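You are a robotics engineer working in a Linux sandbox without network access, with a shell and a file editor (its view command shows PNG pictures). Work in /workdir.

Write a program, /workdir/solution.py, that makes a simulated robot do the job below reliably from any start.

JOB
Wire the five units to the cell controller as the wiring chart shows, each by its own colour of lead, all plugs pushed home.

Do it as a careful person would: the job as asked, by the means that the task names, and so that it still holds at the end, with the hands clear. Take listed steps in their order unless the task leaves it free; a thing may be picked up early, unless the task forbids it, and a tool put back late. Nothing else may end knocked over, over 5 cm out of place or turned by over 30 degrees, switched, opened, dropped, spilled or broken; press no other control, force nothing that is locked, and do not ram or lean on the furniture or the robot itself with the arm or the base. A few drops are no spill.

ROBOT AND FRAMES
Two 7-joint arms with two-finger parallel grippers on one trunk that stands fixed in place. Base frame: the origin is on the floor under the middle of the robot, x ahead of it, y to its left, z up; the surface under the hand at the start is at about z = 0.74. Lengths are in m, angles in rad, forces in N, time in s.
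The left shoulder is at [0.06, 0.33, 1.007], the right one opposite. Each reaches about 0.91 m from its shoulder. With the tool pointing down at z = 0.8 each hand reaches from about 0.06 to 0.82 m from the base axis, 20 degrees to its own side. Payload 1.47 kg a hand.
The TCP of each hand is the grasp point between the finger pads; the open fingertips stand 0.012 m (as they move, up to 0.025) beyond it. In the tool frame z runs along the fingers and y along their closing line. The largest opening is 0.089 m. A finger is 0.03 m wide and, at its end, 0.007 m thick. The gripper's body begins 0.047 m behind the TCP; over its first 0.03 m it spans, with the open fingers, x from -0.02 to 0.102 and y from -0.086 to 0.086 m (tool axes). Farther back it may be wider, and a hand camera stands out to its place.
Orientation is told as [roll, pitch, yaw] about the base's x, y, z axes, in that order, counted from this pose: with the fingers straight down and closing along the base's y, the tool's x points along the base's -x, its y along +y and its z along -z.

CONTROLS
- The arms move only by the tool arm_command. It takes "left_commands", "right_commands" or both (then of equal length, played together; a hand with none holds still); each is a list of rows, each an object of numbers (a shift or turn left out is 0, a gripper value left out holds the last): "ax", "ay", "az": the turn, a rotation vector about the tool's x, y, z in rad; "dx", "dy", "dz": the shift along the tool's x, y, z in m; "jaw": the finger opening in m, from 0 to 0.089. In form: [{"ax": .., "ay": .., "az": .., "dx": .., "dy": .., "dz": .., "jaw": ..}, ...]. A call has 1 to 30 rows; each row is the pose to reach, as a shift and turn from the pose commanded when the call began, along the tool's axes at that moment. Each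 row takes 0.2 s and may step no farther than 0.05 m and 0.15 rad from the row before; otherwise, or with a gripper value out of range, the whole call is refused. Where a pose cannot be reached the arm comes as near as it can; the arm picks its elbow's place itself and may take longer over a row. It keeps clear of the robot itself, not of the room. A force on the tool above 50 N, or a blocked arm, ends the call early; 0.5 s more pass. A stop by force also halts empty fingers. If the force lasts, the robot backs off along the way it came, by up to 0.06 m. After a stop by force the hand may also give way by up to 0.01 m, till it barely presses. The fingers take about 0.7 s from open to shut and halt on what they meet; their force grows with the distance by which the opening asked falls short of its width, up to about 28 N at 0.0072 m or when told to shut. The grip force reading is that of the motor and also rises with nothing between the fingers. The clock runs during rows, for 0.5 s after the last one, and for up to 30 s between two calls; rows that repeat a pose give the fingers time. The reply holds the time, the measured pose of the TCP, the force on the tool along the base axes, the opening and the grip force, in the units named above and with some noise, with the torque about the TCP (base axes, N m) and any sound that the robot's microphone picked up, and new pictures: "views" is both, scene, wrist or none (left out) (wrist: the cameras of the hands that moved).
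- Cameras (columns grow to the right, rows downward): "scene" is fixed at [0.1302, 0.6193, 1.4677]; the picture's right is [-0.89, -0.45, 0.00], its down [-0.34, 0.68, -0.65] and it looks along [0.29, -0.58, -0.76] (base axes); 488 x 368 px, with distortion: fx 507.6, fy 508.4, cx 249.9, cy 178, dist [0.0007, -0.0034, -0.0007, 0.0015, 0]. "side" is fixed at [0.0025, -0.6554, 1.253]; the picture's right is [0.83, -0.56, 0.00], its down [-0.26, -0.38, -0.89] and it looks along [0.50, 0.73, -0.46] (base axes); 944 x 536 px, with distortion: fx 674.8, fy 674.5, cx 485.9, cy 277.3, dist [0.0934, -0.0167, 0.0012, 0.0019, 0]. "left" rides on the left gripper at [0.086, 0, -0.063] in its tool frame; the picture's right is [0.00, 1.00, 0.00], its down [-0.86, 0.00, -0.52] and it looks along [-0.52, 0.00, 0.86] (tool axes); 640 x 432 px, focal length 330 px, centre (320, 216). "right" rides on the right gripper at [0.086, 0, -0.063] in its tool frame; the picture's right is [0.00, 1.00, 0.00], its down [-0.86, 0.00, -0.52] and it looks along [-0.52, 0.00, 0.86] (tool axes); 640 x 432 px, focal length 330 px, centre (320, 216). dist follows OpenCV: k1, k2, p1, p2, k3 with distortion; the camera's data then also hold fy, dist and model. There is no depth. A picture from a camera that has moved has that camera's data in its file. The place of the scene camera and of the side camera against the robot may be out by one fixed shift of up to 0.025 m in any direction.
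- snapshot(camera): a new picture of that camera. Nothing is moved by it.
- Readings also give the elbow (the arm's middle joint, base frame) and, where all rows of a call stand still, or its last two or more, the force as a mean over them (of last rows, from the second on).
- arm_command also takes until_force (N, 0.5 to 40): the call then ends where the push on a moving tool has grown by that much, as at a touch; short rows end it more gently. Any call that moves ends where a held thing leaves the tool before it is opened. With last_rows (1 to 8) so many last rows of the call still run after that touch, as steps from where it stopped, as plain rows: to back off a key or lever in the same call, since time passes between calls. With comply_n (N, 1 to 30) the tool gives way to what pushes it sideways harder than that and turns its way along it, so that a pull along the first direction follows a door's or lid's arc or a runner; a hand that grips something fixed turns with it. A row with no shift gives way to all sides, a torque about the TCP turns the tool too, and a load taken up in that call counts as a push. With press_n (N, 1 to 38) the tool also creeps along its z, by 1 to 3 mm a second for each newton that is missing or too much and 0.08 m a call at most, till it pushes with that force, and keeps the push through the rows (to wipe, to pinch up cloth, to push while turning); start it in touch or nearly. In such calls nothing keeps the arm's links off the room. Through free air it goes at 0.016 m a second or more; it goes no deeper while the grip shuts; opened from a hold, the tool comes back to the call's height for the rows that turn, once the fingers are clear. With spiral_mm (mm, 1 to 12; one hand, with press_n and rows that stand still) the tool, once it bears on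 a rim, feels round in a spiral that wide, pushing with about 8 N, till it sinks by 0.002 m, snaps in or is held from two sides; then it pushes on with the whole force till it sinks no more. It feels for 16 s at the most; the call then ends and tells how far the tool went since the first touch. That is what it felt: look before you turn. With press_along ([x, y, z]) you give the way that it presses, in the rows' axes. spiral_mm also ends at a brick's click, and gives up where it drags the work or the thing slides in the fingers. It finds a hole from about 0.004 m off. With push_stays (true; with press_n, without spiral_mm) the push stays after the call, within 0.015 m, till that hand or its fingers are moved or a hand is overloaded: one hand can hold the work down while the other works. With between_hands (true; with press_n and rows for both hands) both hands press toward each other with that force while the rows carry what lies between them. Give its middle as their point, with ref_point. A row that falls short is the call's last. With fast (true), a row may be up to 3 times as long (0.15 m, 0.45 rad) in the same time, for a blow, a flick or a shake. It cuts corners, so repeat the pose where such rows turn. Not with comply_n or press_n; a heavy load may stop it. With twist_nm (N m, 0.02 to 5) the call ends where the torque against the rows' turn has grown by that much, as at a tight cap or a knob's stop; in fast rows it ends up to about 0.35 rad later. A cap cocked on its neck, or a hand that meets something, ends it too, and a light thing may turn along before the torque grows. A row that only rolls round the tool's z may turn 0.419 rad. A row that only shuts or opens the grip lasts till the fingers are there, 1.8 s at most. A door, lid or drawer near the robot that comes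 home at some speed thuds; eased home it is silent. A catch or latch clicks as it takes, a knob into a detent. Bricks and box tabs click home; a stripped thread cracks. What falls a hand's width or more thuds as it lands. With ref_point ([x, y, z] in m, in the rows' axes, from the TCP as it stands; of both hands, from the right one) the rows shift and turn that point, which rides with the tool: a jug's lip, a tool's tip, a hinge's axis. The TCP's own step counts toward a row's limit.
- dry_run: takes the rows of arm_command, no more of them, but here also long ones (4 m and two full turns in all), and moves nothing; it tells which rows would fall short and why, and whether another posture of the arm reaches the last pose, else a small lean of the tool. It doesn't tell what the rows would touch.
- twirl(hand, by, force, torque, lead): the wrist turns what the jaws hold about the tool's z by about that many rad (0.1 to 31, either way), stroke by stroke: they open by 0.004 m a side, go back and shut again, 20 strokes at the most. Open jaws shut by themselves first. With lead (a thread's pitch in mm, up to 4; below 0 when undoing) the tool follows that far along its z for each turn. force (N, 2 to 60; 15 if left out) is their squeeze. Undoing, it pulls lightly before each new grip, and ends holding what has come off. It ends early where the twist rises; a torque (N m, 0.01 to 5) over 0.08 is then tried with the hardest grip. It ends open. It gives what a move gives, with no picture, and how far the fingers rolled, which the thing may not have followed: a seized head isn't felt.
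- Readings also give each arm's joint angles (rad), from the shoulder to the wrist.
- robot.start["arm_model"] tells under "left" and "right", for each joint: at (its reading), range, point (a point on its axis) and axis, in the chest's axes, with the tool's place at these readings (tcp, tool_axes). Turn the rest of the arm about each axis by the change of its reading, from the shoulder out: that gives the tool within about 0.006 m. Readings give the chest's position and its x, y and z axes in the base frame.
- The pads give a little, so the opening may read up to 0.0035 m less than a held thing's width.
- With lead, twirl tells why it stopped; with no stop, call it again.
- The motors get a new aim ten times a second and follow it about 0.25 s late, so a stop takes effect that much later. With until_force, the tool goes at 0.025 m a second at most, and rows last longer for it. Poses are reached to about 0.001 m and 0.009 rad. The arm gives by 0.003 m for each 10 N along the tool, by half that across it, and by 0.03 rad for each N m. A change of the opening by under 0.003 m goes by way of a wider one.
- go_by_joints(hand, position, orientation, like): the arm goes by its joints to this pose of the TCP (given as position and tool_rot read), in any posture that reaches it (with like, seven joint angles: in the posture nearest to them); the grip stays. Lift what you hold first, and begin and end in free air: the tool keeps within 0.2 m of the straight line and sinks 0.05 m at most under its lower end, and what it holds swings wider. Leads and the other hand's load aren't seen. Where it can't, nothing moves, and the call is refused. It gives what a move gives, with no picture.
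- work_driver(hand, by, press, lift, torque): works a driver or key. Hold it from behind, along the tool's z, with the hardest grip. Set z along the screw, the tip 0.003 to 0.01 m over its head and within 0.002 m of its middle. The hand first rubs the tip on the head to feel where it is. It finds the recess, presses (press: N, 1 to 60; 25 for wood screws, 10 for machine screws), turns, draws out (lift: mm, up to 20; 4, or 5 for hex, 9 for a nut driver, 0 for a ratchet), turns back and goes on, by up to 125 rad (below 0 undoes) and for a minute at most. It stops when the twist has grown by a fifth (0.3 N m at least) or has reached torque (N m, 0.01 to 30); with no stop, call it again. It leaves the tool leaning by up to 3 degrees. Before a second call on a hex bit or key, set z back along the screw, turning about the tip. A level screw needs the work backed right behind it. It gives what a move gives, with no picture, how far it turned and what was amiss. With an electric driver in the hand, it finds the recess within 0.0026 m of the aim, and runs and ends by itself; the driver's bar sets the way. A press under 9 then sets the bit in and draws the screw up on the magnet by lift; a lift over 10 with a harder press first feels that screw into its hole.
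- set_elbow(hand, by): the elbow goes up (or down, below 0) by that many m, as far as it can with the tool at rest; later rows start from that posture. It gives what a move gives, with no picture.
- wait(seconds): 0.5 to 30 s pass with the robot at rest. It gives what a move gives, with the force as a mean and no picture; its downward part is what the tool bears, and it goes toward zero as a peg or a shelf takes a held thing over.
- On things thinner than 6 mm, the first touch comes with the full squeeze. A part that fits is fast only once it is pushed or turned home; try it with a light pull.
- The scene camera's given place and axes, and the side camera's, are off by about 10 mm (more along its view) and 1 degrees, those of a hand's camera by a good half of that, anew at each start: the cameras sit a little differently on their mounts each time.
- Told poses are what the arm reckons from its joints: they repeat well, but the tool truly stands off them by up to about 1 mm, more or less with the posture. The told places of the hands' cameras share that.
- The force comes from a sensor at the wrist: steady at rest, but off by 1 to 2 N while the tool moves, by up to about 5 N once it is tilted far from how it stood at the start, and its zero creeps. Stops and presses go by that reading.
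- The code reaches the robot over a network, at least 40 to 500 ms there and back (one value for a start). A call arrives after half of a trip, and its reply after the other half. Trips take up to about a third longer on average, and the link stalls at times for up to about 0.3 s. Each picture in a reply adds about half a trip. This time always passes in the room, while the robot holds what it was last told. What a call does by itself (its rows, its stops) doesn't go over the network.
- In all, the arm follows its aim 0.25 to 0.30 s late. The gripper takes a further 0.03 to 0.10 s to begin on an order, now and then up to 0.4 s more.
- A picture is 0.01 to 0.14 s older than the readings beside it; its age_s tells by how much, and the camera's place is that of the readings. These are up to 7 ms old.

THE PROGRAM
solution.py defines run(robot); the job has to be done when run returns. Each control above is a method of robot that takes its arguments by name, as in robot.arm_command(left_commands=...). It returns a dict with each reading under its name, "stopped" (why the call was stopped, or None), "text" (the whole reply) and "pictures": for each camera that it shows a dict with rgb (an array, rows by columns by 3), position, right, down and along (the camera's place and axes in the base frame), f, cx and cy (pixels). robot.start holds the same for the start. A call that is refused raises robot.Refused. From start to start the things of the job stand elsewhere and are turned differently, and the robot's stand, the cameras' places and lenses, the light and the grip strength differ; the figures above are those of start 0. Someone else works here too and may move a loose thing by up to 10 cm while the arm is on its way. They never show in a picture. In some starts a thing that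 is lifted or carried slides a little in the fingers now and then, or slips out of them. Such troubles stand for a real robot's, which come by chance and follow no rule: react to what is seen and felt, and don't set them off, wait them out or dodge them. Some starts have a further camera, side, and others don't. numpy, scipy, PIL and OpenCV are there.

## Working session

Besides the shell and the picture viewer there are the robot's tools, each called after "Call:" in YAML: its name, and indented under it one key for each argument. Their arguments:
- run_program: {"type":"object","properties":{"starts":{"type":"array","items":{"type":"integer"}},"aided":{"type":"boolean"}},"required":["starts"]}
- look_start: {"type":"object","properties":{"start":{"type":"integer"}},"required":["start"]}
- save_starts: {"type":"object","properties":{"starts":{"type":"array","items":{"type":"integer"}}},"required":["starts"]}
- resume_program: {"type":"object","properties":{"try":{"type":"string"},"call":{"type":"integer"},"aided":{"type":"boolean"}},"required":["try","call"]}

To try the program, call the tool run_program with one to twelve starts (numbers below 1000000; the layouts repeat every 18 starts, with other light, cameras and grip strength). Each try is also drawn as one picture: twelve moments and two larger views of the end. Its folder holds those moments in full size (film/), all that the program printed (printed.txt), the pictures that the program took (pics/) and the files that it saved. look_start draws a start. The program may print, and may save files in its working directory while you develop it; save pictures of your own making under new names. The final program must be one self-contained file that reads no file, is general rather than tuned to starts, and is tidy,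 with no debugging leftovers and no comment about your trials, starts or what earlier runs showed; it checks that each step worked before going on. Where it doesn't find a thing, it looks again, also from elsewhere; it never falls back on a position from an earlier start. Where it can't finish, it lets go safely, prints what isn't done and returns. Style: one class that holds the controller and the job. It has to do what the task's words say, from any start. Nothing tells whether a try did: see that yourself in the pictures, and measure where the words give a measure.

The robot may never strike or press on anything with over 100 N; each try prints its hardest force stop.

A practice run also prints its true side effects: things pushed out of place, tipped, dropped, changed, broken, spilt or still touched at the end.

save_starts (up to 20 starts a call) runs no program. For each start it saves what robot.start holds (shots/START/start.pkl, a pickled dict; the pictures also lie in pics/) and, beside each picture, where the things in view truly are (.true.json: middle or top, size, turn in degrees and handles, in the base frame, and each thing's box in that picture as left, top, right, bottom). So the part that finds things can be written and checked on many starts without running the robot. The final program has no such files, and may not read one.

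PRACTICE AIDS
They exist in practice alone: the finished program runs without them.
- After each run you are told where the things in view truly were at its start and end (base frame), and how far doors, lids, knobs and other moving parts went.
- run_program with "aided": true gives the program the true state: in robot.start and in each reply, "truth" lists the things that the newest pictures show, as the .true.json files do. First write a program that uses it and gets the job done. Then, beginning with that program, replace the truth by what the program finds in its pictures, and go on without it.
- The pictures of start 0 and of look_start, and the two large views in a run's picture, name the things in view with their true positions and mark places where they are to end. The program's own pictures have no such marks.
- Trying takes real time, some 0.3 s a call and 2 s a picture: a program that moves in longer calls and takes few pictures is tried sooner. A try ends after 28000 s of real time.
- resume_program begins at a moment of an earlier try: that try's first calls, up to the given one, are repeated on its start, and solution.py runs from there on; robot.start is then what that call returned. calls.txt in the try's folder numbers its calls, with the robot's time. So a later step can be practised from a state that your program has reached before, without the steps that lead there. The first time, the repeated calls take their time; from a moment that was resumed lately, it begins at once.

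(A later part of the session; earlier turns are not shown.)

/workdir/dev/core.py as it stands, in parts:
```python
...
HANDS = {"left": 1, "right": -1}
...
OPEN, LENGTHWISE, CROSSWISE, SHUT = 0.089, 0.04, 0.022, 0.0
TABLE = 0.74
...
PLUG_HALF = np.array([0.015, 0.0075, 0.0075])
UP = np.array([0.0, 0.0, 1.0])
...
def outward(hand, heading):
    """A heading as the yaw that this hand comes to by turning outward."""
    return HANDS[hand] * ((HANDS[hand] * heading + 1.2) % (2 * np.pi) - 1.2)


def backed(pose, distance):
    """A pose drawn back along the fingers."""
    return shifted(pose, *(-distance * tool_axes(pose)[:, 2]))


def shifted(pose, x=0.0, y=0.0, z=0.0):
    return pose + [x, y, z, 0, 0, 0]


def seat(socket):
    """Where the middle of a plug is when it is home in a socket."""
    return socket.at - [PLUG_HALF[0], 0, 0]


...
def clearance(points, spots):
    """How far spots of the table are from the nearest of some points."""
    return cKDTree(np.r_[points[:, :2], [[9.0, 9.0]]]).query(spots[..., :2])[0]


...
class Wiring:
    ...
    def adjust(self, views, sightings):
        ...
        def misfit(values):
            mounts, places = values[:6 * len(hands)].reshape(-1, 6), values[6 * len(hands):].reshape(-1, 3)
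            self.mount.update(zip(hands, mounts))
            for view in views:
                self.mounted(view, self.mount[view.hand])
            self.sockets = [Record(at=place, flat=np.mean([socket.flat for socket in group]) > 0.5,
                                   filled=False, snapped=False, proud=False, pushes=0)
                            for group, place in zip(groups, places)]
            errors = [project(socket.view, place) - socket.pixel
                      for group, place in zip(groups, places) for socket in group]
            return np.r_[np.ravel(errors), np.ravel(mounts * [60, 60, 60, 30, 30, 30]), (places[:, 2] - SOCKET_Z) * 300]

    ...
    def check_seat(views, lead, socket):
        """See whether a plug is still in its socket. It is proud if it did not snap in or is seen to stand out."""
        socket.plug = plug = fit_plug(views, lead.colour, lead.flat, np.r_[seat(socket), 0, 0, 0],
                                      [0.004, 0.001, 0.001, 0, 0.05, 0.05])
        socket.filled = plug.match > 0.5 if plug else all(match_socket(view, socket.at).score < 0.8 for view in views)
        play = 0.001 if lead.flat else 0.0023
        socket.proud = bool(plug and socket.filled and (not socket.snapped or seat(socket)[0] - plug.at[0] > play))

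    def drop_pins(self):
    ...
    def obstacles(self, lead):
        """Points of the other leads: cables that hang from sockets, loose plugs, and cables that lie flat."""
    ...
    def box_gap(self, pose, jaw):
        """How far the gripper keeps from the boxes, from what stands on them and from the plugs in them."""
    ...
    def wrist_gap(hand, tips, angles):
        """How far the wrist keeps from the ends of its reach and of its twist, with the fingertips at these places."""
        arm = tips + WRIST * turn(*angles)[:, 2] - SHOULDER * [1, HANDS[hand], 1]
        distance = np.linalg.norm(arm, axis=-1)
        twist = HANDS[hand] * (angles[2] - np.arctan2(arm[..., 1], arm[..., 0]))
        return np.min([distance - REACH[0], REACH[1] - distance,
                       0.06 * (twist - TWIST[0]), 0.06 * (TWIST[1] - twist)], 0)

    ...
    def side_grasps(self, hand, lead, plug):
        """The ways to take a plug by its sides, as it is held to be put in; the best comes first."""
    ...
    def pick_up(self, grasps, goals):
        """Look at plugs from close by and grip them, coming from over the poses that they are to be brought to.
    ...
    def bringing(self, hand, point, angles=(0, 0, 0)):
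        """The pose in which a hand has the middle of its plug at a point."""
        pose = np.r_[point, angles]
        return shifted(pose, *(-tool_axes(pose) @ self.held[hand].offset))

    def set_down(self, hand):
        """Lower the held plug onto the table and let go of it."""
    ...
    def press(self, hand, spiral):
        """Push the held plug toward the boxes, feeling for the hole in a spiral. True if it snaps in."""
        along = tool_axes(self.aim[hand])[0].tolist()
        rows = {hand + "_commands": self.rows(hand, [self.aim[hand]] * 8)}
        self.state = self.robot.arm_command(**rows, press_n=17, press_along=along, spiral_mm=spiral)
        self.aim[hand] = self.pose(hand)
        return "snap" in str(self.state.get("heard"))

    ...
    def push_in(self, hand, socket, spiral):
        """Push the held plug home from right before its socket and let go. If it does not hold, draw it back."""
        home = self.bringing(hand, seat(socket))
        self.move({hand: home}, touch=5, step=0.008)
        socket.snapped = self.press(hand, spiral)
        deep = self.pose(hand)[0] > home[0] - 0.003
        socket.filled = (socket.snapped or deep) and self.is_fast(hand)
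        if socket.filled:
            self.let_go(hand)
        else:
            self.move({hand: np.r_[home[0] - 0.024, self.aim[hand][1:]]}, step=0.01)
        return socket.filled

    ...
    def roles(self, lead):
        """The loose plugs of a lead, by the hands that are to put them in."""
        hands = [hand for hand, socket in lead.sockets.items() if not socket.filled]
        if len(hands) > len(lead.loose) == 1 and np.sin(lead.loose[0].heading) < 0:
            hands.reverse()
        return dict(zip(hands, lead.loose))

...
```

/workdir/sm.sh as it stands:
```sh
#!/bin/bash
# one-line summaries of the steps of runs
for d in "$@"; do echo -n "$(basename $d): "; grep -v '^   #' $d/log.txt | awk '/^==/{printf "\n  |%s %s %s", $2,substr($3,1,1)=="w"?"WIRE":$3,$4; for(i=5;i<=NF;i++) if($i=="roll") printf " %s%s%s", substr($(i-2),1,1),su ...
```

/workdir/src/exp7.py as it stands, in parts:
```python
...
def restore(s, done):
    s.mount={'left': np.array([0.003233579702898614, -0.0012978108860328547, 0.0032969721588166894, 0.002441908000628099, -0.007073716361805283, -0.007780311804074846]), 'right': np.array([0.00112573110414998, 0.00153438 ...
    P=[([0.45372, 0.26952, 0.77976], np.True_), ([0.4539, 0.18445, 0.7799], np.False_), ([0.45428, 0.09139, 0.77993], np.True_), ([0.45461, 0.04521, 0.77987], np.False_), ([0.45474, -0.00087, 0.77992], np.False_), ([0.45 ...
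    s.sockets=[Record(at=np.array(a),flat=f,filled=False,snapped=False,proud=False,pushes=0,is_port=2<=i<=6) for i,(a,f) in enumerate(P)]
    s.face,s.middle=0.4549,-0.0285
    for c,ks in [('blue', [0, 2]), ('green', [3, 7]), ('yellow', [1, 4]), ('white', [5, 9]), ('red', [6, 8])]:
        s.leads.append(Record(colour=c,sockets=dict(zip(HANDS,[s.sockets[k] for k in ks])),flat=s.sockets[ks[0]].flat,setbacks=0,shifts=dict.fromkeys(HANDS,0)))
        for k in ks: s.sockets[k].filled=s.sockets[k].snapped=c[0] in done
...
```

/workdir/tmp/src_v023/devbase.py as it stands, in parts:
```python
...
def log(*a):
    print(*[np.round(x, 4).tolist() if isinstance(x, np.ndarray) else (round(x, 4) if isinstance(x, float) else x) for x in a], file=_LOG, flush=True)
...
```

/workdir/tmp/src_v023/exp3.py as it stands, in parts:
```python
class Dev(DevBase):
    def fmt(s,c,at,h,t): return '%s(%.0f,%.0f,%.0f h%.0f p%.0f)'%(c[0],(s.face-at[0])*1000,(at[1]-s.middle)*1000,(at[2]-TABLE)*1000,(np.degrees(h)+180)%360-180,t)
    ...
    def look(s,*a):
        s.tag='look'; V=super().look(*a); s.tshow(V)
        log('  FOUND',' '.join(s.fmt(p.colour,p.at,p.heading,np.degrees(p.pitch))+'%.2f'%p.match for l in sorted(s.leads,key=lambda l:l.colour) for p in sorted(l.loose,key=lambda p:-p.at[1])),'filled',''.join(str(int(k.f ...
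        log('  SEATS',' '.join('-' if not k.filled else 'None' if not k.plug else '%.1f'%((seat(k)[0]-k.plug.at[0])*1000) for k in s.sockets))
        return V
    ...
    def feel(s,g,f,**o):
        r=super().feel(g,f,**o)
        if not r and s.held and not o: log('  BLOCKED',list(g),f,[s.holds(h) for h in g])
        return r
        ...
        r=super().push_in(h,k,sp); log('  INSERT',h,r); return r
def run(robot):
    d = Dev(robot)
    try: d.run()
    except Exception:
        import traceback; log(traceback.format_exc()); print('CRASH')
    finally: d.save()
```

```bash
cd /workdir; python3 - <<'E'
import re
def sub(f,a,b):
    s=open(f).read(); assert s.count(a)==1,(f,a); open(f,'w').write(s.replace(a,b))
sub('src/5_table.py','''        play = 0.001 if lead.flat else 0.0023
        socket.proud = bool(plug and socket.filled and (not socket.snapped or seat(socket)[0] - plug.at[0] > play))
''','''        socket.proud = False
        if plug and socket.filled:
            gap = seat(socket)[0] - plug.at[0] + 0.001 * lead.flat
            socket.least_gap = min(socket.least_gap, gap)
            socket.proud = not socket.snapped or gap > socket.least_gap + 0.0018
        if not socket.proud:
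            socket.pushes = 0
''')
sub('src/3_survey.py','filled=False, snapped=False, proud=False, pushes=0)','filled=False, snapped=False, proud=False, least_gap=0.0005, pushes=0)')
sub('src/6_hands.py','''        socket.snapped = self.press(hand, spiral)
''','''        socket.snapped = self.press(hand, spiral) or (socket.filled and socket.snapped)
''')
sub('src/exp7.py','proud=False,pushes=0','proud=False,least_gap=0.0005,pushes=0')
E
grep -n "pushes" dev/*.py | grep -v core.py; cd dev; python3 lay.py
```

```text
dev/ev.py:5:    w.sockets=[Record(at=a,flat=f,filled=False,snapped=True,proud=False,pushes=0,is_port=(abs(P[:,1]-a[1])<0.06).sum()>1) for a,f in D['sockets']]
 0 0.455  0.023 w  76, 270| 36,-156  r  99, 175| 78,-254  g 112, 290|120,-138  y 169, 162|171,-268  b 238, 239|227,-194
 1 0.455 -0.028 w  51, 178| 14,-250  r  90, 200| 97,-228  g  94, 367|137, -60  y 184, 190|201,-239  b 213, 262|221,-172
 2 0.555 -0.028 w 107, 310| 33,-114  r 110, 134| 57,-292  g 191, 328|140, -98  y 123, 196|171,-226  b 230, 226|216,-208
 3 0.505 -0.077 w  83, 244| 71,-184  r  95, 160|163,-262  g 119, 286|183,-132  y 172, 118| 72,-296  b 166, 368|219, -63
 4 0.555 -0.077 w 116, 268| 13,-149  r 136, 150| 25,-264  g  33, 380| 16, -50  y 187, 280|195,-149  b 224, 292|238,-142
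 5 0.455 -0.028 w  71, 178| 37,-250  r 120, 266|121,-158  g  59, 349|159, -64  y 139, 354|203, -72  b 201, 158|179,-273
 6 0.455 -0.028 w  57, 231| 57,-198  r  19, 234|115,-184  g  85, 320| 30,-100  y 158, 182|229,-242  b 226, 322|227,-112
 7 0.455 -0.077 w  66, 351| 44, -78  r  99, 158|130,-270  g 136, 355|150, -74  y 192, 254|214,-174  b 246, 278|247,-156
 8 0.455 -0.028 w  66, 210| 62,-220  r  16,  94| 45,-334  g 135, 230|153,-194  y  60, 322|172, -92  b 207, 340|239, -92
 9 0.455 -0.028 w  71, 118| 10,-306  r  92, 304|108,-126  g  19, 176| 58,-252  y 243, 154|217,-269  b 150, 365|219, -62
10 0.555 -0.028 w  77, 172| 36,-256  r  23, 252| 20,-178  g  60, 359| 41, -70^  y 189, 110|102,-312  b 163, 356|203, -76
11 0.505  0.023 w  10, 245| 33,-184  r  31, 145|137,-272  g 152, 277|136,-152  y 213, 274|174,-154  b 198, 358|225, -74
12 0.455 -0.028 w  46, 228| 59,-198  r  90, 138|110,-288  g  15, 222|143,-184  y  84, 320| 15,-103  b 241, 330|245,-103
13 0.455  0.073 w  52, 273| 43,-156  r  25, 126| 44,-302  g 123, 282|127,-148  y 195, 160|176,-270  b 234, 236|229,-198
14 0.455 -0.028 w  96, 258| 34,-168  r   8, 128| 22,-302  g 122, 338|122, -88  y 207, 288|194,-140  b 193, 156|223,-275
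15 0.455  0.073 w  48, 156|114,-268  r  20, 324| 41,-106  g 123, 344|113, -84  y 158, 178|169,-252  b 215, 218|224,-214
16 0.455 -0.028 w  69, 178| 41,-250  r  88, 110| 94,-320  g 148, 260|204,-164  y 217, 148|184,-269  b 239, 270|237,-162
17 0.505  0.023 w  17, 224|132,-186  r 129, 314|107,-116  g  47, 323| 14,-105  y 194, 239|230,-190  b 203, 376|242, -55
```

```bash
cd /workdir; sed -i 's/proud=False,pushes=0/proud=False,least_gap=0.0005,pushes=0/' dev/ev.py; python3 - <<'E'
s=open('src/exp3.py').read()
s=s.replace("def run(robot):","""class Scramble(Dev):
    def __init__(s,robot):
        super().__init__(robot)
        s.rng=np.random.default_rng(int(np.asarray(robot.start['pictures']['scene']['rgb'],np.int64).sum()))
        s.scrambled=False
    def relay(s,lead):
        plugs=s.roles(lead)
        grasps={h:b for h,p in plugs.items() for b in s.side_grasps(h,lead,p)[:1]}
        if len(grasps)<2 or max(g.cost for g in grasps.values())>0.3: return False
        ob=s.obstacles(lead); span=np.linalg.norm(plugs['left'].at-plugs['right'].at)
        for _ in range(300):
            c=np.array([s.face-s.rng.uniform(0.04,0.21),s.middle+s.rng.uniform(-0.11,0.16)]); a=np.pi/2+s.rng.uniform(-0.25,0.25)
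            P={h:np.r_[c+k*span/2*np.array([np.cos(a),np.sin(a)]),TABLE+PLUG_HALF[2]] for h,k in HANDS.items()}
            A={h:(0,0,outward(h,a+(np.pi if k<0 else 0))) for h,k in HANDS.items()}
            if all(s.face-0.24<p[0] and s.box_gap(np.r_[p,A[h]],CROSSWISE)>0.004 and clearance(ob.plugs,p)>0.016 and s.wrist_gap(h,p,A[h])>0.01 and p[0]<s.face-0.02 for h,p in P.items()): break
        else: return False
        log('-- relay',lead.colour,[s.fmt('>',p,0,0) for p in P.values()])
        if s.pick_up(grasps,{h:np.r_[P[h],A[h]] for h in HANDS}):
            if s.feel({h:shifted(backed(s.aim[h],0.05),y=-0.005*k) for h,k in HANDS.items()},4):
                s.feel({h:s.bringing(h,P[h]+0.05*UP,A[h]) for h in HANDS},4)
            for h in HANDS: s.set_down(h)
        return True
    def next_step(s):
        if not s.scrambled:
            n=0
            for i in s.rng.permutation(5):
                if n<3 and s.relay(s.leads[i]): n+=1; s.look()
            s.scrambled=True; s.misses=[]; log('-- scrambled t%.0f'%s.robot.t); print('scrambled')
        return super().next_step()
def run(robot):""").replace("d = Dev(robot)","d = Scramble(robot)")
open('src/exp8.py','w').write(s)
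E
./build.sh exp8.py
```

```text
1350 ../solution.py
```

Call:
run_program:
  starts: [8100,8101,8102,8103,8105,8106,8107,8108,8109,8112,8113,8116]
  aided: true

```text
start 8100: the program ran to its end; ended at 881 s after 446 calls; force stops 0; side effects: none; picture: runs/026_start8100/film.png
truly, at the start (base frame, m): blue lead middle [0.223, 0.045, 0.743]; blue plug middle [0.217, 0.261, 0.747], turned 1.0 degrees; blue plug middle [0.228, -0.171, 0.747], turned -179.0 degrees; yellow lead middle [0.285, -0.031, 0.743]; yellow plug middle [0.286, 0.184, 0.747], turned 0.0 degrees; yellow plug middle [0.284, -0.245, 0.747], turned -180.0 degrees; green lead middle [0.326, 0.099, 0.743]; green plug middle [0.343, 0.313, 0.747], turned -6.0 degrees; green plug middle [0.335, -0.115, 0.747], turned -170.0 degrees; red lead middle [0.367, -0.017, 0.743]; red plug middle [0.356, 0.197, 0.747], turned 3.0 degrees; red plug middle [0.377, -0.232, 0.747], turned -177.0 degrees; white lead middle [0.399, 0.079, 0.743]; white plug middle [0.379, 0.293, 0.747], turned 5.0 degrees; white plug middle [0.419, -0.134, 0.747], turned -175.0 degrees; wiring chart middle [0.715, -0.02, 0.873], turned -91.0 degrees
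truly, at the end (base frame, m): blue lead middle [0.333, 0.234, 0.762]; blue plug middle [0.441, 0.32, 0.78], turned -90.0 degrees; blue plug middle [0.441, 0.142, 0.781], turned -90.0 degrees; yellow lead middle [0.334, 0.145, 0.762]; yellow plug middle [0.439, 0.235, 0.781], turned -90.0 degrees; yellow plug middle [0.439, 0.05, 0.781], turned -90.0 degrees; green lead middle [0.338, -0.014, 0.765]; green plug middle [0.439, 0.096, 0.781], turned -90.0 degrees; green plug middle [0.44, -0.125, 0.781], turned -90.0 degrees; red lead middle [0.333, -0.111, 0.759]; red plug middle [0.44, -0.042, 0.78], turned -90.0 degrees; red plug middle [0.44, -0.2, 0.78], turned -90.0 degrees; white lead middle [0.351, -0.137, 0.765]; white plug middle [0.44, 0.004, 0.78], turned -90.0 degrees; white plug middle [0.44, -0.275, 0.78], turned -90.0 degrees
scrambled
All leads are wired as the chart shows.

start 8101: the program ran to its end; ended at 1058 s after 579 calls; force stops 0; side effects: none; picture: runs/026_start8101/film.png
truly, at the start (base frame, m): blue lead middle [0.238, 0.017, 0.743]; blue plug middle [0.242, 0.234, 0.747], turned -1.0 degrees; blue plug middle [0.234, -0.199, 0.747], turned 179.0 degrees; yellow lead middle [0.263, -0.052, 0.743]; yellow plug middle [0.271, 0.163, 0.747], turned -2.0 degrees; yellow plug middle [0.254, -0.266, 0.747], turned 178.0 degrees; green lead middle [0.34, 0.125, 0.743]; green plug middle [0.361, 0.339, 0.747], turned -6.0 degrees; green plug middle [0.318, -0.088, 0.747], turned 174.0 degrees; red lead middle [0.361, -0.041, 0.743]; red plug middle [0.365, 0.173, 0.747], turned -1.0 degrees; red plug middle [0.358, -0.256, 0.747], turned 179.0 degrees; white lead middle [0.423, -0.064, 0.743]; white plug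 middle [0.404, 0.15, 0.747], turned 5.0 degrees; white plug middle [0.441, -0.278, 0.747], turned -175.0 degrees; wiring chart middle [0.707, -0.018, 0.873], turned -82.0 degrees
truly, at the end (base frame, m): blue lead middle [0.333, 0.184, 0.761]; blue plug middle [0.441, 0.27, 0.78], turned -90.0 degrees; blue plug middle [0.441, 0.092, 0.78], turned -90.0 degrees; yellow lead middle [0.334, 0.095, 0.764]; yellow plug middle [0.439, 0.185, 0.781], turned -90.0 degrees; yellow plug middle [0.439, 0.0, 0.781], turned -90.0 degrees; green lead middle [0.338, -0.062, 0.765]; green plug middle [0.439, 0.046, 0.78], turned -90.0 degrees; green plug middle [0.439, -0.175, 0.781], turned -90.0 degrees; red lead middle [0.336, -0.174, 0.76]; red plug middle [0.44, -0.092, 0.78], turned -90.0 degrees; red plug middle [0.439, -0.25, 0.781], turned -90.0 degrees; white lead middle [0.351, -0.186, 0.764]; white plug middle [0.44, -0.046, 0.78], turned -89.0 degrees; white plug middle [0.44, -0.325, 0.78], turned -90.0 degrees
scrambled
A white plug is pushed again.
All leads are wired as the chart shows.

start 8102: the program ran to its end; ended at 2197 s after 1332 calls; force stops 0; side effects: none; picture: runs/026_start8102/film.png
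truly, at the start (base frame, m): blue lead middle [0.332, -0.019, 0.743]; blue plug middle [0.325, 0.198, 0.747], turned 2.0 degrees; blue plug middle [0.339, -0.235, 0.747], turned -178.0 degrees; yellow lead middle [0.392, -0.04, 0.745]; yellow plug middle [0.432, 0.169, 0.748], turned -20.0 degrees; yellow plug middle [0.384, -0.254, 0.747], turned -180.0 degrees; green lead middle [0.391, 0.088, 0.743]; green plug middle [0.364, 0.301, 0.747], turned 8.0 degrees; green plug middle [0.415, -0.125, 0.747], turned -173.0 degrees; red lead middle [0.472, -0.107, 0.743]; red plug middle [0.445, 0.106, 0.747], turned 7.0 degrees; red plug middle [0.498, -0.32, 0.747], turned -173.0 degrees; white lead middle [0.485, 0.07, 0.743]; white plug middle [0.448, 0.282, 0.747], turned 10.0 degrees; white plug middle [0.522, -0.142, 0.747], turned -170.0 degrees
truly, at the end (base frame, m): blue lead middle [0.46, 0.098, 0.752]; blue plug middle [0.42, 0.297, 0.747], turned -157.0 degrees; blue plug middle [0.43, -0.06, 0.748], turned 161.0 degrees; yellow lead middle [0.442, 0.076, 0.762]; yellow plug middle [0.539, 0.185, 0.78], turned -90.0 degrees; yellow plug middle [0.539, -0.001, 0.78], turned -88.0 degrees; green lead middle [0.444, -0.068, 0.769]; green plug middle [0.538, 0.045, 0.78], turned -86.0 degrees; green plug middle [0.539, -0.174, 0.78], turned -93.0 degrees; red lead middle [0.456, -0.121, 0.76]; red plug middle [0.538, -0.091, 0.78], turned -92.0 degrees; red plug middle [0.539, -0.248, 0.78], turned -94.0 degrees; white lead middle [0.478, -0.148, 0.775]; white plug middle [0.539, -0.045, 0.78], turned -92.0 degrees; white plug middle [0.539, -0.322, 0.78], turned -97.0 degrees
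scrambled
The left hand could not take a blue plug.
The right hand could not take a blue plug.
The right hand could not take a blue plug.
A white plug is pushed again.
The right hand could not take a blue plug.
A green plug is pushed again.
A white plug is pushed again.
A blue plug is laid down again.
A blue plug is laid down again.
A white plug is pushed again.
A blue plug is laid down again.
A blue plug is laid down again.
A blue plug is laid down again.
A blue plug is laid down again.
A blue plug is laid down again.
A blue plug is laid down again.
A blue plug is laid down again.
A blue plug is laid down again.
A red plug is pushed again.
A blue plug is laid down again.
A blue plug is laid down again.
A white plug is pushed again.
The right hand could not take a blue plug.
A red plug is pushed again.
The right hand could not take a blue plug.
The right hand could not take a blue plug.
The right hand could not take a blue plug.
The right hand could not take a blue plug.
The right hand could not take a blue plug.
A blue plug is laid down again.
A blue plug is laid down again.
A white plug is pushed again.
A red plug is pushed again.
A blue plug is laid down again.
A blue plug is laid down again.
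Not done: the blue lead is not wired; a green plug may not be home; a red plug may not be home.

start 8103: the program ran to its end; ended at 2159 s after 1282 calls; force stops 0; side effects: none; picture: runs/026_start8103/film.png
truly, at the start (base frame, m): blue lead middle [0.306, 0.076, 0.743]; blue plug middle [0.339, 0.291, 0.747], turned -7.0 degrees; blue plug middle [0.286, -0.14, 0.747], turned 177.0 degrees; yellow lead middle [0.377, -0.167, 0.745]; yellow plug middle [0.333, 0.041, 0.747], turned 4.0 degrees; yellow plug middle [0.433, -0.373, 0.747], turned -168.0 degrees; green lead middle [0.372, -0.004, 0.743]; green plug middle [0.386, 0.209, 0.747], turned -5.0 degrees; green plug middle [0.322, -0.209, 0.747], turned 157.0 degrees; red lead middle [0.389, -0.131, 0.745]; red plug middle [0.41, 0.082, 0.747], turned -1.0 degrees; red plug middle [0.342, -0.34, 0.747], turned 167.0 degrees; white lead middle [0.428, -0.047, 0.743]; white plug middle [0.422, 0.167, 0.747], turned 2.0 degrees; white plug middle [0.434, -0.262, 0.747], turned -178.0 degrees
truly, at the end (base frame, m): blue lead middle [0.383, 0.133, 0.76]; blue plug middle [0.491, 0.22, 0.78], turned -90.0 degrees; blue plug middle [0.491, 0.042, 0.78], turned -90.0 degrees; yellow lead middle [0.401, 0.011, 0.759]; yellow plug middle [0.489, 0.135, 0.78], turned -89.0 degrees; yellow plug middle [0.489, -0.051, 0.78], turned -86.0 degrees; green lead middle [0.372, 0.023, 0.757]; green plug middle [0.295, 0.212, 0.747], turned -50.0 degrees; green plug middle [0.453, -0.098, 0.75], turned 83.0 degrees; red lead middle [0.407, -0.182, 0.758]; red plug middle [0.49, -0.141, 0.78], turned -91.0 degrees; red plug middle [0.489, -0.299, 0.78], turned -93.0 degrees; white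 lead middle [0.422, -0.208, 0.766]; white plug middle [0.489, -0.096, 0.78], turned -90.0 degrees; white plug middle [0.49, -0.374, 0.78], turned -92.0 degrees
scrambled
The left hand could not take a white plug.
The left hand could not take a green plug.
The right hand could not take a green plug.
A white plug is pushed again.
The right hand could not take a green plug.
A white plug is pushed again.
A white plug is pushed again.
The left hand could not take a green plug.
The right hand could not take a green plug.
A white plug is pushed again.
The left hand could not take a green plug.
A green plug is laid down again.
A green plug is laid down again.
A white plug is pushed again.
A white plug is pushed again.
A red plug is pushed again.
A green plug is laid down again.
A green plug is laid down again.
A green plug is laid down again.
A green plug is laid down again.
A white plug is pushed again.
A green plug is laid down again.
A green plug is laid down again.
A white plug is pushed again.
A green plug is laid down again.
A green plug is laid down again.
A white plug is pushed again.
Not done: the green lead is not wired.

start 8105: the program ran to its end; ended at 1126 s after 603 calls; force stops 0; side effects: none; picture: runs/026_start8105/film.png
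truly, at the start (base frame, m): blue lead middle [0.266, -0.085, 0.743]; blue plug middle [0.254, 0.131, 0.747], turned 2.0 degrees; blue plug middle [0.276, -0.301, 0.747], turned -177.0 degrees; yellow lead middle [0.286, 0.114, 0.743]; yellow plug middle [0.316, 0.326, 0.747], turned -8.0 degrees; yellow plug middle [0.252, -0.099, 0.747], turned 168.0 degrees; green lead middle [0.362, 0.11, 0.745]; green plug middle [0.396, 0.321, 0.747], turned -6.0 degrees; green plug middle [0.296, -0.092, 0.748], turned 154.0 degrees; red lead middle [0.328, 0.027, 0.743]; red plug middle [0.335, 0.239, 0.747], turned -10.0 degrees; red plug middle [0.334, -0.186, 0.747], turned 175.0 degrees; white lead middle [0.401, -0.064, 0.743]; white plug middle [0.384, 0.15, 0.747], turned 5.0 degrees; white plug middle [0.418, -0.278, 0.747], turned -175.0 degrees; wiring chart middle [0.698, -0.123, 0.873], turned -88.0 degrees
truly, at the end (base frame, m): blue lead middle [0.353, 0.141, 0.76]; blue plug middle [0.441, 0.269, 0.78], turned -87.0 degrees; blue plug middle [0.441, 0.091, 0.78], turned -86.0 degrees; yellow lead middle [0.334, 0.096, 0.761]; yellow plug middle [0.439, 0.185, 0.781], turned -90.0 degrees; yellow plug middle [0.44, 0.0, 0.78], turned -90.0 degrees; green lead middle [0.337, -0.063, 0.767]; green plug middle [0.44, 0.046, 0.78], turned -90.0 degrees; green plug middle [0.44, -0.175, 0.78], turned -90.0 degrees; red lead middle [0.33, -0.177, 0.765]; red plug middle [0.439, -0.092, 0.78], turned 65.0 degrees; red plug middle [0.439, -0.25, 0.781], turned -168.0 degrees; white lead middle [0.35, -0.185, 0.765]; white plug middle [0.439, -0.046, 0.78], turned -89.0 degrees; white plug middle [0.44, -0.325, 0.78], turned -91.0 degrees
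scrambled
The left hand could not take a white plug.
All leads are wired as the chart shows.

start 8106: the program ran to its end; ended at 990 s after 489 calls; force stops 0; side effects: none; picture: runs/026_start8106/film.png
truly, at the start (base frame, m): blue lead middle [0.228, 0.077, 0.743]; blue plug middle [0.229, 0.294, 0.747], turned 0.0 degrees; blue plug middle [0.228, -0.139, 0.747], turned 180.0 degrees; yellow lead middle [0.261, -0.057, 0.743]; yellow plug middle [0.297, 0.155, 0.747], turned -10.0 degrees; yellow plug middle [0.226, -0.269, 0.747], turned 170.0 degrees; green lead middle [0.398, 0.082, 0.743]; green plug middle [0.37, 0.292, 0.747], turned -2.0 degrees; green plug middle [0.425, -0.128, 0.747], turned 177.0 degrees; red lead middle [0.382, -0.001, 0.744]; red plug middle [0.436, 0.207, 0.747], turned -13.0 degrees; red plug middle [0.34, -0.211, 0.747], turned 173.0 degrees; white lead middle [0.395, -0.011, 0.745]; white plug middle [0.398, 0.204, 0.747], turned -1.0 degrees; white plug middle [0.398, -0.225, 0.747], turned -180.0 degrees; wiring chart middle [0.706, -0.065, 0.873], turned -100.0 degrees
truly, at the end (base frame, m): blue lead middle [0.333, 0.183, 0.762]; blue plug middle [0.441, 0.27, 0.781], turned -90.0 degrees; blue plug middle [0.441, 0.092, 0.78], turned -90.0 degrees; yellow lead middle [0.334, 0.095, 0.762]; yellow plug middle [0.439, 0.185, 0.781], turned -90.0 degrees; yellow plug middle [0.439, 0.0, 0.781], turned -90.0 degrees; green lead middle [0.339, -0.061, 0.762]; green plug middle [0.439, 0.047, 0.78], turned -92.0 degrees; green plug middle [0.44, -0.175, 0.78], turned -90.0 degrees; red lead middle [0.333, -0.18, 0.761]; red plug middle [0.439, -0.091, 0.781], turned -91.0 degrees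; red plug middle [0.44, -0.25, 0.781], turned -90.0 degrees; white lead middle [0.35, -0.187, 0.77]; white plug middle [0.439, -0.046, 0.781], turned -90.0 degrees; white plug middle [0.44, -0.325, 0.781], turned -90.0 degrees
scrambled
All leads are wired as the chart shows.

start 8107: the program ran to its end; ended at 767 s after 445 calls; force stops 0; side effects: none; picture: runs/026_start8107/film.png
truly, at the start (base frame, m): blue lead middle [0.209, -0.017, 0.743]; blue plug middle [0.209, 0.2, 0.747], turned 0.0 degrees; blue plug middle [0.208, -0.233, 0.747], turned 180.0 degrees; yellow lead middle [0.252, -0.038, 0.743]; yellow plug middle [0.263, 0.177, 0.747], turned -3.0 degrees; yellow plug middle [0.241, -0.252, 0.747], turned 177.0 degrees; green lead middle [0.312, 0.063, 0.743]; green plug middle [0.319, 0.277, 0.747], turned -2.0 degrees; green plug middle [0.305, -0.152, 0.747], turned 178.0 degrees; red lead middle [0.34, -0.134, 0.743]; red plug middle [0.356, 0.08, 0.747], turned -4.0 degrees; red plug middle [0.325, -0.348, 0.747], turned 176.0 degrees; white lead middle [0.4, 0.059, 0.743]; white plug middle [0.389, 0.273, 0.747], turned 3.0 degrees; white plug middle [0.411, -0.156, 0.747], turned -177.0 degrees; wiring chart middle [0.737, -0.065, 0.873], turned -96.0 degrees
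truly, at the end (base frame, m): blue lead middle [0.333, 0.133, 0.762]; blue plug middle [0.441, 0.22, 0.78], turned -90.0 degrees; blue plug middle [0.441, 0.042, 0.781], turned -90.0 degrees; yellow lead middle [0.334, 0.045, 0.762]; yellow plug middle [0.44, 0.135, 0.78], turned -90.0 degrees; yellow plug middle [0.439, -0.05, 0.781], turned -90.0 degrees; green lead middle [0.338, -0.114, 0.764]; green plug middle [0.439, -0.004, 0.781], turned -90.0 degrees; green plug middle [0.44, -0.225, 0.78], turned -90.0 degrees; red lead middle [0.342, -0.202, 0.76]; red plug middle [0.44, -0.141, 0.78], turned -92.0 degrees; red plug middle [0.44, -0.299, 0.78], turned -92.0 degrees; white lead middle [0.351, -0.236, 0.763]; white plug middle [0.439, -0.096, 0.78], turned -89.0 degrees; white plug middle [0.44, -0.374, 0.78], turned -91.0 degrees
scrambled
All leads are wired as the chart shows.

start 8108: the program ran to its end; ended at 730 s after 447 calls; force stops 0; side effects: none; picture: runs/026_start8108/film.png
truly, at the start (base frame, m): blue lead middle [0.232, 0.096, 0.743]; blue plug middle [0.249, 0.312, 0.747], turned -4.0 degrees; blue plug middle [0.216, -0.12, 0.747], turned 176.0 degrees; yellow lead middle [0.346, 0.084, 0.745]; yellow plug middle [0.395, 0.293, 0.747], turned -13.0 degrees; yellow plug middle [0.283, -0.12, 0.747], turned 159.0 degrees; green lead middle [0.313, -0.01, 0.743]; green plug middle [0.32, 0.202, 0.747], turned -8.0 degrees; green plug middle [0.302, -0.222, 0.747], turned 169.0 degrees; red lead middle [0.425, -0.148, 0.743]; red plug middle [0.439, 0.066, 0.747], turned -4.0 degrees; red plug middle [0.41, -0.362, 0.747], turned 176.0 degrees; white lead middle [0.391, -0.033, 0.743]; white plug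 middle [0.39, 0.182, 0.747], turned 1.0 degrees; white plug middle [0.393, -0.248, 0.747], turned -179.0 degrees
truly, at the end (base frame, m): blue lead middle [0.333, 0.183, 0.762]; blue plug middle [0.441, 0.27, 0.78], turned -90.0 degrees; blue plug middle [0.441, 0.092, 0.78], turned -90.0 degrees; yellow lead middle [0.334, 0.094, 0.759]; yellow plug middle [0.44, 0.185, 0.78], turned -90.0 degrees; yellow plug middle [0.44, 0.0, 0.78], turned -90.0 degrees; green lead middle [0.339, -0.063, 0.762]; green plug middle [0.44, 0.046, 0.78], turned -90.0 degrees; green plug middle [0.44, -0.175, 0.78], turned -90.0 degrees; red lead middle [0.333, -0.166, 0.757]; red plug middle [0.44, -0.092, 0.781], turned -90.0 degrees; red plug middle [0.44, -0.25, 0.78], turned -90.0 degrees; white lead middle [0.351, -0.186, 0.765]; white plug middle [0.44, -0.046, 0.78], turned -90.0 degrees; white plug middle [0.439, -0.325, 0.781], turned -90.0 degrees
scrambled
All leads are wired as the chart shows.

start 8109: the program ran to its end; ended at 900 s after 521 calls; force stops 1, the hardest at 125 N; side effects: none; picture: runs/026_start8109/film.png
truly, at the start (base frame, m): blue lead middle [0.27, 0.124, 0.743]; blue plug middle [0.305, 0.337, 0.747], turned -9.0 degrees; blue plug middle [0.236, -0.089, 0.747], turned 175.0 degrees; yellow lead middle [0.245, -0.083, 0.745]; yellow plug middle [0.212, 0.127, 0.747], turned 20.0 degrees; yellow plug middle [0.238, -0.297, 0.747], turned 176.0 degrees; green lead middle [0.417, -0.065, 0.743]; green plug middle [0.436, 0.149, 0.747], turned -4.0 degrees; green plug middle [0.397, -0.279, 0.747], turned 179.0 degrees; red lead middle [0.355, 0.061, 0.743]; red plug middle [0.363, 0.276, 0.747], turned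 -2.0 degrees; red plug middle [0.347, -0.153, 0.747], turned 178.0 degrees; white lead middle [0.404, -0.122, 0.745]; white plug middle [0.384, 0.09, 0.747], turned -2.0 degrees; white plug middle [0.445, -0.333, 0.747], turned -169.0 degrees; wiring chart middle [0.706, 0.019, 0.873], turned -83.0 degrees
truly, at the end (base frame, m): blue lead middle [0.336, 0.194, 0.76]; blue plug middle [0.441, 0.27, 0.78], turned -90.0 degrees; blue plug middle [0.441, 0.092, 0.78], turned -90.0 degrees; yellow lead middle [0.357, 0.107, 0.765]; yellow plug middle [0.439, 0.185, 0.78], turned -90.0 degrees; yellow plug middle [0.44, 0.0, 0.78], turned -90.0 degrees; green lead middle [0.341, -0.056, 0.759]; green plug middle [0.439, 0.046, 0.78], turned -90.0 degrees; green plug middle [0.44, -0.174, 0.78], turned -91.0 degrees; red lead middle [0.331, -0.162, 0.764]; red plug middle [0.439, -0.092, 0.781], turned -41.0 degrees; red plug middle [0.44, -0.25, 0.78], turned -134.0 degrees; white lead middle [0.351, -0.186, 0.763]; white plug middle [0.439, -0.046, 0.78], turned -90.0 degrees; white plug middle [0.44, -0.325, 0.78], turned -91.0 degrees
scrambled
All leads are wired as the chart shows.

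start 8112: the program ran to its end; ended at 1021 s after 509 calls; force stops 0; side effects: none; picture: runs/026_start8112/film.png
truly, at the start (base frame, m): blue lead middle [0.212, 0.087, 0.743]; blue plug middle [0.214, 0.303, 0.747], turned -1.0 degrees; blue plug middle [0.21, -0.13, 0.747], turned 179.0 degrees; yellow lead middle [0.405, 0.081, 0.743]; yellow plug middle [0.371, 0.293, 0.747], turned 13.0 degrees; yellow plug middle [0.44, -0.131, 0.747], turned -169.0 degrees; green lead middle [0.358, -0.004, 0.747]; green plug middle [0.44, 0.194, 0.747], turned -23.0 degrees; green plug middle [0.312, -0.211, 0.747], turned 177.0 degrees; red lead middle [0.351, -0.102, 0.743]; red plug middle [0.365, 0.11, 0.747], turned -9.0 degrees; red plug middle [0.345, -0.316, 0.747], turned 176.0 degrees; white lead middle [0.391, -0.012, 0.744]; white plug middle [0.409, 0.2, 0.748], turned -17.0 degrees; white plug middle [0.395, -0.226, 0.747], turned 177.0 degrees; wiring chart middle [0.694, 0.028, 0.873], turned -93.0 degrees
truly, at the end (base frame, m): blue lead middle [0.333, 0.183, 0.761]; blue plug middle [0.441, 0.27, 0.781], turned -90.0 degrees; blue plug middle [0.441, 0.092, 0.78], turned -89.0 degrees; yellow lead middle [0.337, 0.101, 0.761]; yellow plug middle [0.439, 0.185, 0.781], turned -90.0 degrees; yellow plug middle [0.439, 0.0, 0.781], turned -90.0 degrees; green lead middle [0.339, -0.063, 0.761]; green plug middle [0.44, 0.046, 0.781], turned -90.0 degrees; green plug middle [0.439, -0.175, 0.781], turned -90.0 degrees; red lead middle [0.331, -0.167, 0.761]; red plug middle [0.44, -0.092, 0.78], turned -90.0 degrees; red plug middle [0.44, -0.25, 0.78], turned -90.0 degrees; white lead middle [0.352, -0.185, 0.762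]; white plug middle [0.439, -0.046, 0.78], turned -90.0 degrees; white plug middle [0.439, -0.324, 0.781], turned -91.0 degrees
scrambled
A blue plug slipped from the fingers.
A blue plug is laid down again.
All leads are wired as the chart shows.

start 8113: the program ran to its end; ended at 752 s after 467 calls; force stops 0; side effects: none; picture: runs/026_start8113/film.png
truly, at the start (base frame, m): blue lead middle [0.224, 0.092, 0.743]; blue plug middle [0.221, 0.308, 0.747], turned 1.0 degrees; blue plug middle [0.226, -0.125, 0.747], turned -179.0 degrees; yellow lead middle [0.269, 0.017, 0.743]; yellow plug middle [0.26, 0.232, 0.747], turned 3.0 degrees; yellow plug middle [0.279, -0.198, 0.747], turned -177.0 degrees; green lead middle [0.33, 0.139, 0.743]; green plug middle [0.332, 0.354, 0.747], turned 0.0 degrees; green plug middle [0.328, -0.075, 0.747], turned 180.0 degrees; red lead middle [0.425, -0.016, 0.743]; red plug middle [0.43, 0.199, 0.747], turned -2.0 degrees; red plug middle [0.411, -0.23, 0.747], turned 177.0 degrees; white lead middle [0.406, 0.132, 0.743]; white plug middle [0.403, 0.346, 0.747], turned 2.0 degrees; white plug middle [0.412, -0.083, 0.747], turned -176.0 degrees; wiring chart middle [0.72, 0.183, 0.873], turned -82.0 degrees
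truly, at the end (base frame, m): blue lead middle [0.333, 0.283, 0.763]; blue plug middle [0.441, 0.37, 0.781], turned -90.0 degrees; blue plug middle [0.441, 0.192, 0.78], turned -90.0 degrees; yellow lead middle [0.334, 0.196, 0.759]; yellow plug middle [0.44, 0.285, 0.78], turned -90.0 degrees; yellow plug middle [0.44, 0.1, 0.78], turned -90.0 degrees; green lead middle [0.34, 0.04, 0.759]; green plug middle [0.439, 0.146, 0.781], turned -90.0 degrees; green plug middle [0.44, -0.075, 0.78], turned -90.0 degrees; red lead middle [0.337, -0.076, 0.762]; red plug middle [0.439, 0.009, 0.781], turned -91.0 degrees; red plug middle [0.44, -0.15, 0.78], turned -89.0 degrees; white lead middle [0.35, -0.086, 0.766]; white plug middle [0.439, 0.054, 0.78], turned -89.0 degrees; white plug middle [0.44, -0.225, 0.78], turned -91.0 degrees
scrambled
All leads are wired as the chart shows.

start 8116: the program ran to its end; ended at 851 s after 523 calls; force stops 0; side effects: none; picture: runs/026_start8116/film.png
truly, at the start (base frame, m): blue lead middle [0.217, 0.026, 0.743]; blue plug middle [0.216, 0.243, 0.747], turned 0.0 degrees; blue plug middle [0.218, -0.19, 0.747], turned -180.0 degrees; yellow lead middle [0.28, -0.088, 0.745]; yellow plug middle [0.238, 0.121, 0.747], turned 15.0 degrees; yellow plug middle [0.27, -0.297, 0.747], turned 163.0 degrees; green lead middle [0.283, 0.02, 0.743]; green plug middle [0.307, 0.233, 0.747], turned -6.0 degrees; green plug middle [0.251, -0.191, 0.747], turned 173.0 degrees; red lead middle [0.364, -0.133, 0.743]; red plug middle [0.367, 0.082, 0.747], turned -1.0 degrees; red plug middle [0.361, -0.348, 0.747], turned 179.0 degrees; white lead middle [0.4, -0.063, 0.743]; white plug middle [0.386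, 0.151, 0.747], turned 4.0 degrees; white plug middle [0.414, -0.278, 0.747], turned -176.0 degrees
truly, at the end (base frame, m): blue lead middle [0.333, 0.183, 0.763]; blue plug middle [0.441, 0.27, 0.781], turned -90.0 degrees; blue plug middle [0.441, 0.092, 0.78], turned -90.0 degrees; yellow lead middle [0.334, 0.096, 0.762]; yellow plug middle [0.439, 0.185, 0.781], turned -90.0 degrees; yellow plug middle [0.439, 0.0, 0.781], turned -90.0 degrees; green lead middle [0.339, -0.063, 0.761]; green plug middle [0.439, 0.046, 0.781], turned -90.0 degrees; green plug middle [0.439, -0.175, 0.781], turned -90.0 degrees; red lead middle [0.346, -0.132, 0.759]; red plug middle [0.439, -0.091, 0.78], turned -93.0 degrees; red plug middle [0.439, -0.249, 0.78], turned -93.0 degrees; white lead middle [0.352, -0.186, 0.759]; white plug middle [0.439, -0.046, 0.78], turned -89.0 degrees; white plug middle [0.44, -0.325, 0.78], turned -91.0 degrees
scrambled
All leads are wired as the chart shows.
```

```bash
cd /workdir; ./sm.sh runs/026*; grep -n -i "50 N\|overload\|above\|blocked arm" runs/026_start8109/log.txt | cut -c1-400
```

```text
026_start8100:   |t250 WIRE red ls0 rs0 ok ok  |t347 shift white re0  |t390 WIRE white ls0 rs0 ok ok  |t489 WIRE green ls0 rs0 ok ok  |t579 shift yellow ls0  |t635 WIRE yellow ls0 rs0 ok ok  |t731 shift blue rs0  |t778 WIRE blue ls5 rs0 ok ok  |t880 end 
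026_start8101:   |t230 shift white re0  |t270 WIRE white ls-9 rs0 ok ok  |t366 push white ok  |t407 WIRE red ls0 rs0 ok ok  |t505 shift green ls0  |t547 WIRE green ls0 rs0 ok ok  |t634 shift blue rs0  |t678 shift blue rs0  |t723 shift blue rs0  |t765 shift blue le-0  |t808 WIRE blue ls0 rs0 ok ok  |t915 shift yellow rs0  |t958 WIRE yellow ls0 rs0 ok ok  |t1057 end 
026_start8102:   |t219 WIRE red ls0 rs0 ok ok  |t316 WIRE green ls0 rs0 ok ok  |t394 shift white ls0  |t437 shift white re0  |t476 WIRE white ls0 rs0 ok ok  |t569 shift blue ls0 TAKEFAIL-left(0.0216)  |t602 shift blue le-0 BLOCKED  |t653 shift blue ls0 BLOCKED  |t694 shift blue ls0 BLOCKED  |t734 shift blue rs0 TAKEFAIL-right(0.0219)  |t766 shift blue ls0 BLOCKED  |t809 shift blue ls0 BLOCKED  |t851 WIRE yellow ls0 rs0 ok ok  |t939 shift blue rs0 TAKEFAIL-right(0.0216)  |t973 push white ok  |t1014 shift blue ls0 BLOCKED  |t1052 shift blue ls0 BLOCKED  |t1093 shift blue re7 TAKEFAIL-right(0.0)  |t1124 push green ok  |t1173 push white ok  |t1212 WIRE blue ls0 rs0 BLOCKED PUTBACK  |t1275 push white ok  |t1316 WIRE blue ls0 rs0 BLOCKED PUTBACK  |t1382 WIRE blue ls0 rs0 BLOCKED PUTBACK  |t1443 WIRE blue ls0 rs0 BLOCKED PUTBACK  |t1508 WIRE blue ls0 rs0 BLOCKED PUTBACK  |t1574 push red ok  |t1617 WIRE blue ls0 rs0 BLOCKED PUTBACK  |t1679 push white ok  |t1728 WIRE blue ls0 rs0 TAKEFAIL-right(0.0213)  |t1764 push red ok  |t1803 WIRE blue ls0 rs0 TAKEFAIL-right(0.0213)  |t1840 WIRE blue ls0 rs0 TAKEFAIL-right(0.0213)  |t1877 WIRE blue ls0 rs0 TAKEFAIL-right(0.0213)  |t1914 WIRE blue ls0 rs0 TAKEFAIL-right(0.0213)  |t1949 shift blue re-20 TAKEFAIL-right(0.0)  |t1980 WIRE blue ls0 rs0 BLOCKED PUTBACK BLOCKED  |t2044 push white ok  |t2086 push red ok  |t2126 WIRE blue ls0 rs0 BLOCKED PUTBACK
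026_start8103:   |t223 WIRE white ls0 rs0 TAKEFAIL-left(0.0216)  |t259 shift white rs0  |t297 WIRE white ls0 rs0 ok ok  |t382 shift red re0  |t430 WIRE red ls0 rs0 ok ok  |t532 shift yellow rs0  |t581 WIRE yellow ls0 rs0 ok ok  |t681 shift green ls0 TAKEFAIL-left(0.0211)  |t716 shift green le-0 BLOCKED  |t765 shift green ls0 BLOCKED  |t808 shift green ls0 BLOCKED  |t850 shift green ls0 BLOCKED  |t892 shift green rs0 TAKEFAIL-right(0.0216)  |t921 push white ok  |t972 shift green ls0 BLOCKED  |t1013 shift green ls0 BLOCKED  |t1054 shift green rs0 TAKEFAIL-right(0.0229)  |t1082 push white ok  |t1122 shift green ls0 BLOCKED  |t1161 push white ok  |t1203 shift green ls0 BLOCKED  |t1244 shift green le0 TAKEFAIL-left(0.04)  |t1277 shift green ls0 BLOCKED  |t1318 WIRE green ls0 rs0 TAKEFAIL-right(0.022)  |t1349 shift green ls0 BLOCKED  |t1394 push white ok  |t1440 shift green le0 TAKEFAIL-left(0.04)  |t1478 WIRE blue ls0 rs0 ok ok  |t1561 shift green ls0 BLOCKED  |t1606 WIRE green ls0 rs0 BLOCKED PUTBACK BLOCKED  |t1664 push white ok  |t1707 push white ok  |t1747 push red ok  |t1792 WIRE green ls0 rs0 BLOCKED PUTBACK BLOCKED  |t1853 WIRE green ls0 rs5 BLOCKED PUTBACK BLOCKED BLOCKED  |t1909 push white ok  |t1954 WIRE green ls0 rs0 BLOCKED PUTBACK BLOCKED  |t2013 push white ok  |t2059 WIRE green ls0 rs0 BLOCKED PUTBACK BLOCKED BLOCKED  |t2118 push white ok
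026_start8105:   |t240 WIRE blue ls0 rs0 ok ok  |t341 shift red rs0  |t399 shift yellow ls0  |t448 WIRE yellow ls0 rs0 ok ok  |t538 shift white re0  |t585 shift white rs0  |t628 WIRE white ls-13 rs0 TAKEFAIL-left(0.0217)  |t666 shift white le-0  |t709 WIRE white ls0 rs0 ok ok  |t793 shift green rs0  |t849 WIRE green ls0 rs0 ok ok  |t938 shift red rs0  |t984 shift red rs0  |t1029 WIRE red ls0 rs0 ok ok  |t1125 end 
026_start8106:   |t188 shift red rs0  |t242 shift red le-0  |t288 WIRE red ls0 rs0 ok ok  |t384 shift green ls0  |t444 WIRE green ls0 rs0 ok ok  |t556 shift yellow ls0  |t612 WIRE yellow ls0 rs0 ok ok  |t710 shift blue rs0  |t756 WIRE blue ls9 rs0 ok ok  |t850 shift white rs0  |t899 WIRE white ls0 rs0 ok ok  |t988 end 
026_start8107:   |t224 shift white re0  |t264 WIRE white ls0 rs5 ok ok  |t356 WIRE red ls0 rs0 ok ok  |t446 WIRE green ls0 rs0 ok ok  |t520 shift yellow ls0  |t568 WIRE yellow ls0 rs0 ok ok  |t648 shift blue ls5  |t687 WIRE blue ls0 rs0 ok ok  |t766 end 
026_start8108:   |t206 shift red le-0  |t241 WIRE red ls0 rs16 ok ok  |t327 WIRE white ls0 rs0 ok ok  |t405 shift green ls0  |t447 WIRE green ls0 rs0 ok ok  |t528 shift yellow ls0  |t567 WIRE yellow ls0 rs0 ok ok  |t646 WIRE blue ls5 rs0 ok ok  |t730 end 
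026_start8109:   |t225 shift white re0  |t264 WIRE white ls0 rs0 ok ok  |t342 shift green le-0  |t384 WIRE green ls0 rs9 ok ok  |t464 shift red le-0 BLOCKED BLOCKED  |t504 shift red ls0  |t559 WIRE red ls0 rs0 ok ok  |t659 WIRE yellow ls0 rs0 ok ok  |t738 shift blue ls0  |t783 shift blue ls0  |t819 WIRE blue ls0 rs0 ok ok  |t899 end 
026_start8112:   |t117 shift green rs0  |t168 shift green le-0  |t211 WIRE green ls0 rs0 ok ok  |t299 shift white rs5  |t357 shift white le-0  |t402 WIRE white ls0 rs0 ok ok  |t498 shift yellow ls0  |t559 WIRE yellow ls0 rs0 ok ok  |t658 shift red ls0  |t706 WIRE red ls0 rs0 ok ok  |t814 shift blue rs0  |t859 WIRE blue ls5 rs0 BLOCKED PUTBACK  |t921 WIRE blue ls5 rs0 ok ok  |t1020 end 
026_start8113:   |t158 shift red le-0  |t193 WIRE red ls0 rs16 ok ok  |t274 shift white re0  |t309 WIRE white ls-9 rs0 ok ok  |t384 shift green ls0  |t427 WIRE green ls0 rs0 ok ok  |t507 shift yellow ls0  |t544 WIRE yellow ls0 rs0 ok ok  |t628 shift blue rs0  |t667 WIRE blue ls0 rs0 ok ok  |t751 end 
026_start8116:   |t213 shift white re0  |t248 WIRE white ls0 rs0 ok ok  |t322 WIRE red ls0 rs0 ok ok  |t406 shift green ls0  |t448 shift green ls0  |t486 shift green ls0  |t524 shift green ls0  |t564 WIRE green ls0 rs0 ok ok  |t651 WIRE yellow ls0 rs0 ok ok  |t727 shift blue rs0  |t764 WIRE blue ls0 rs0 ok ok  |t851 end 
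```

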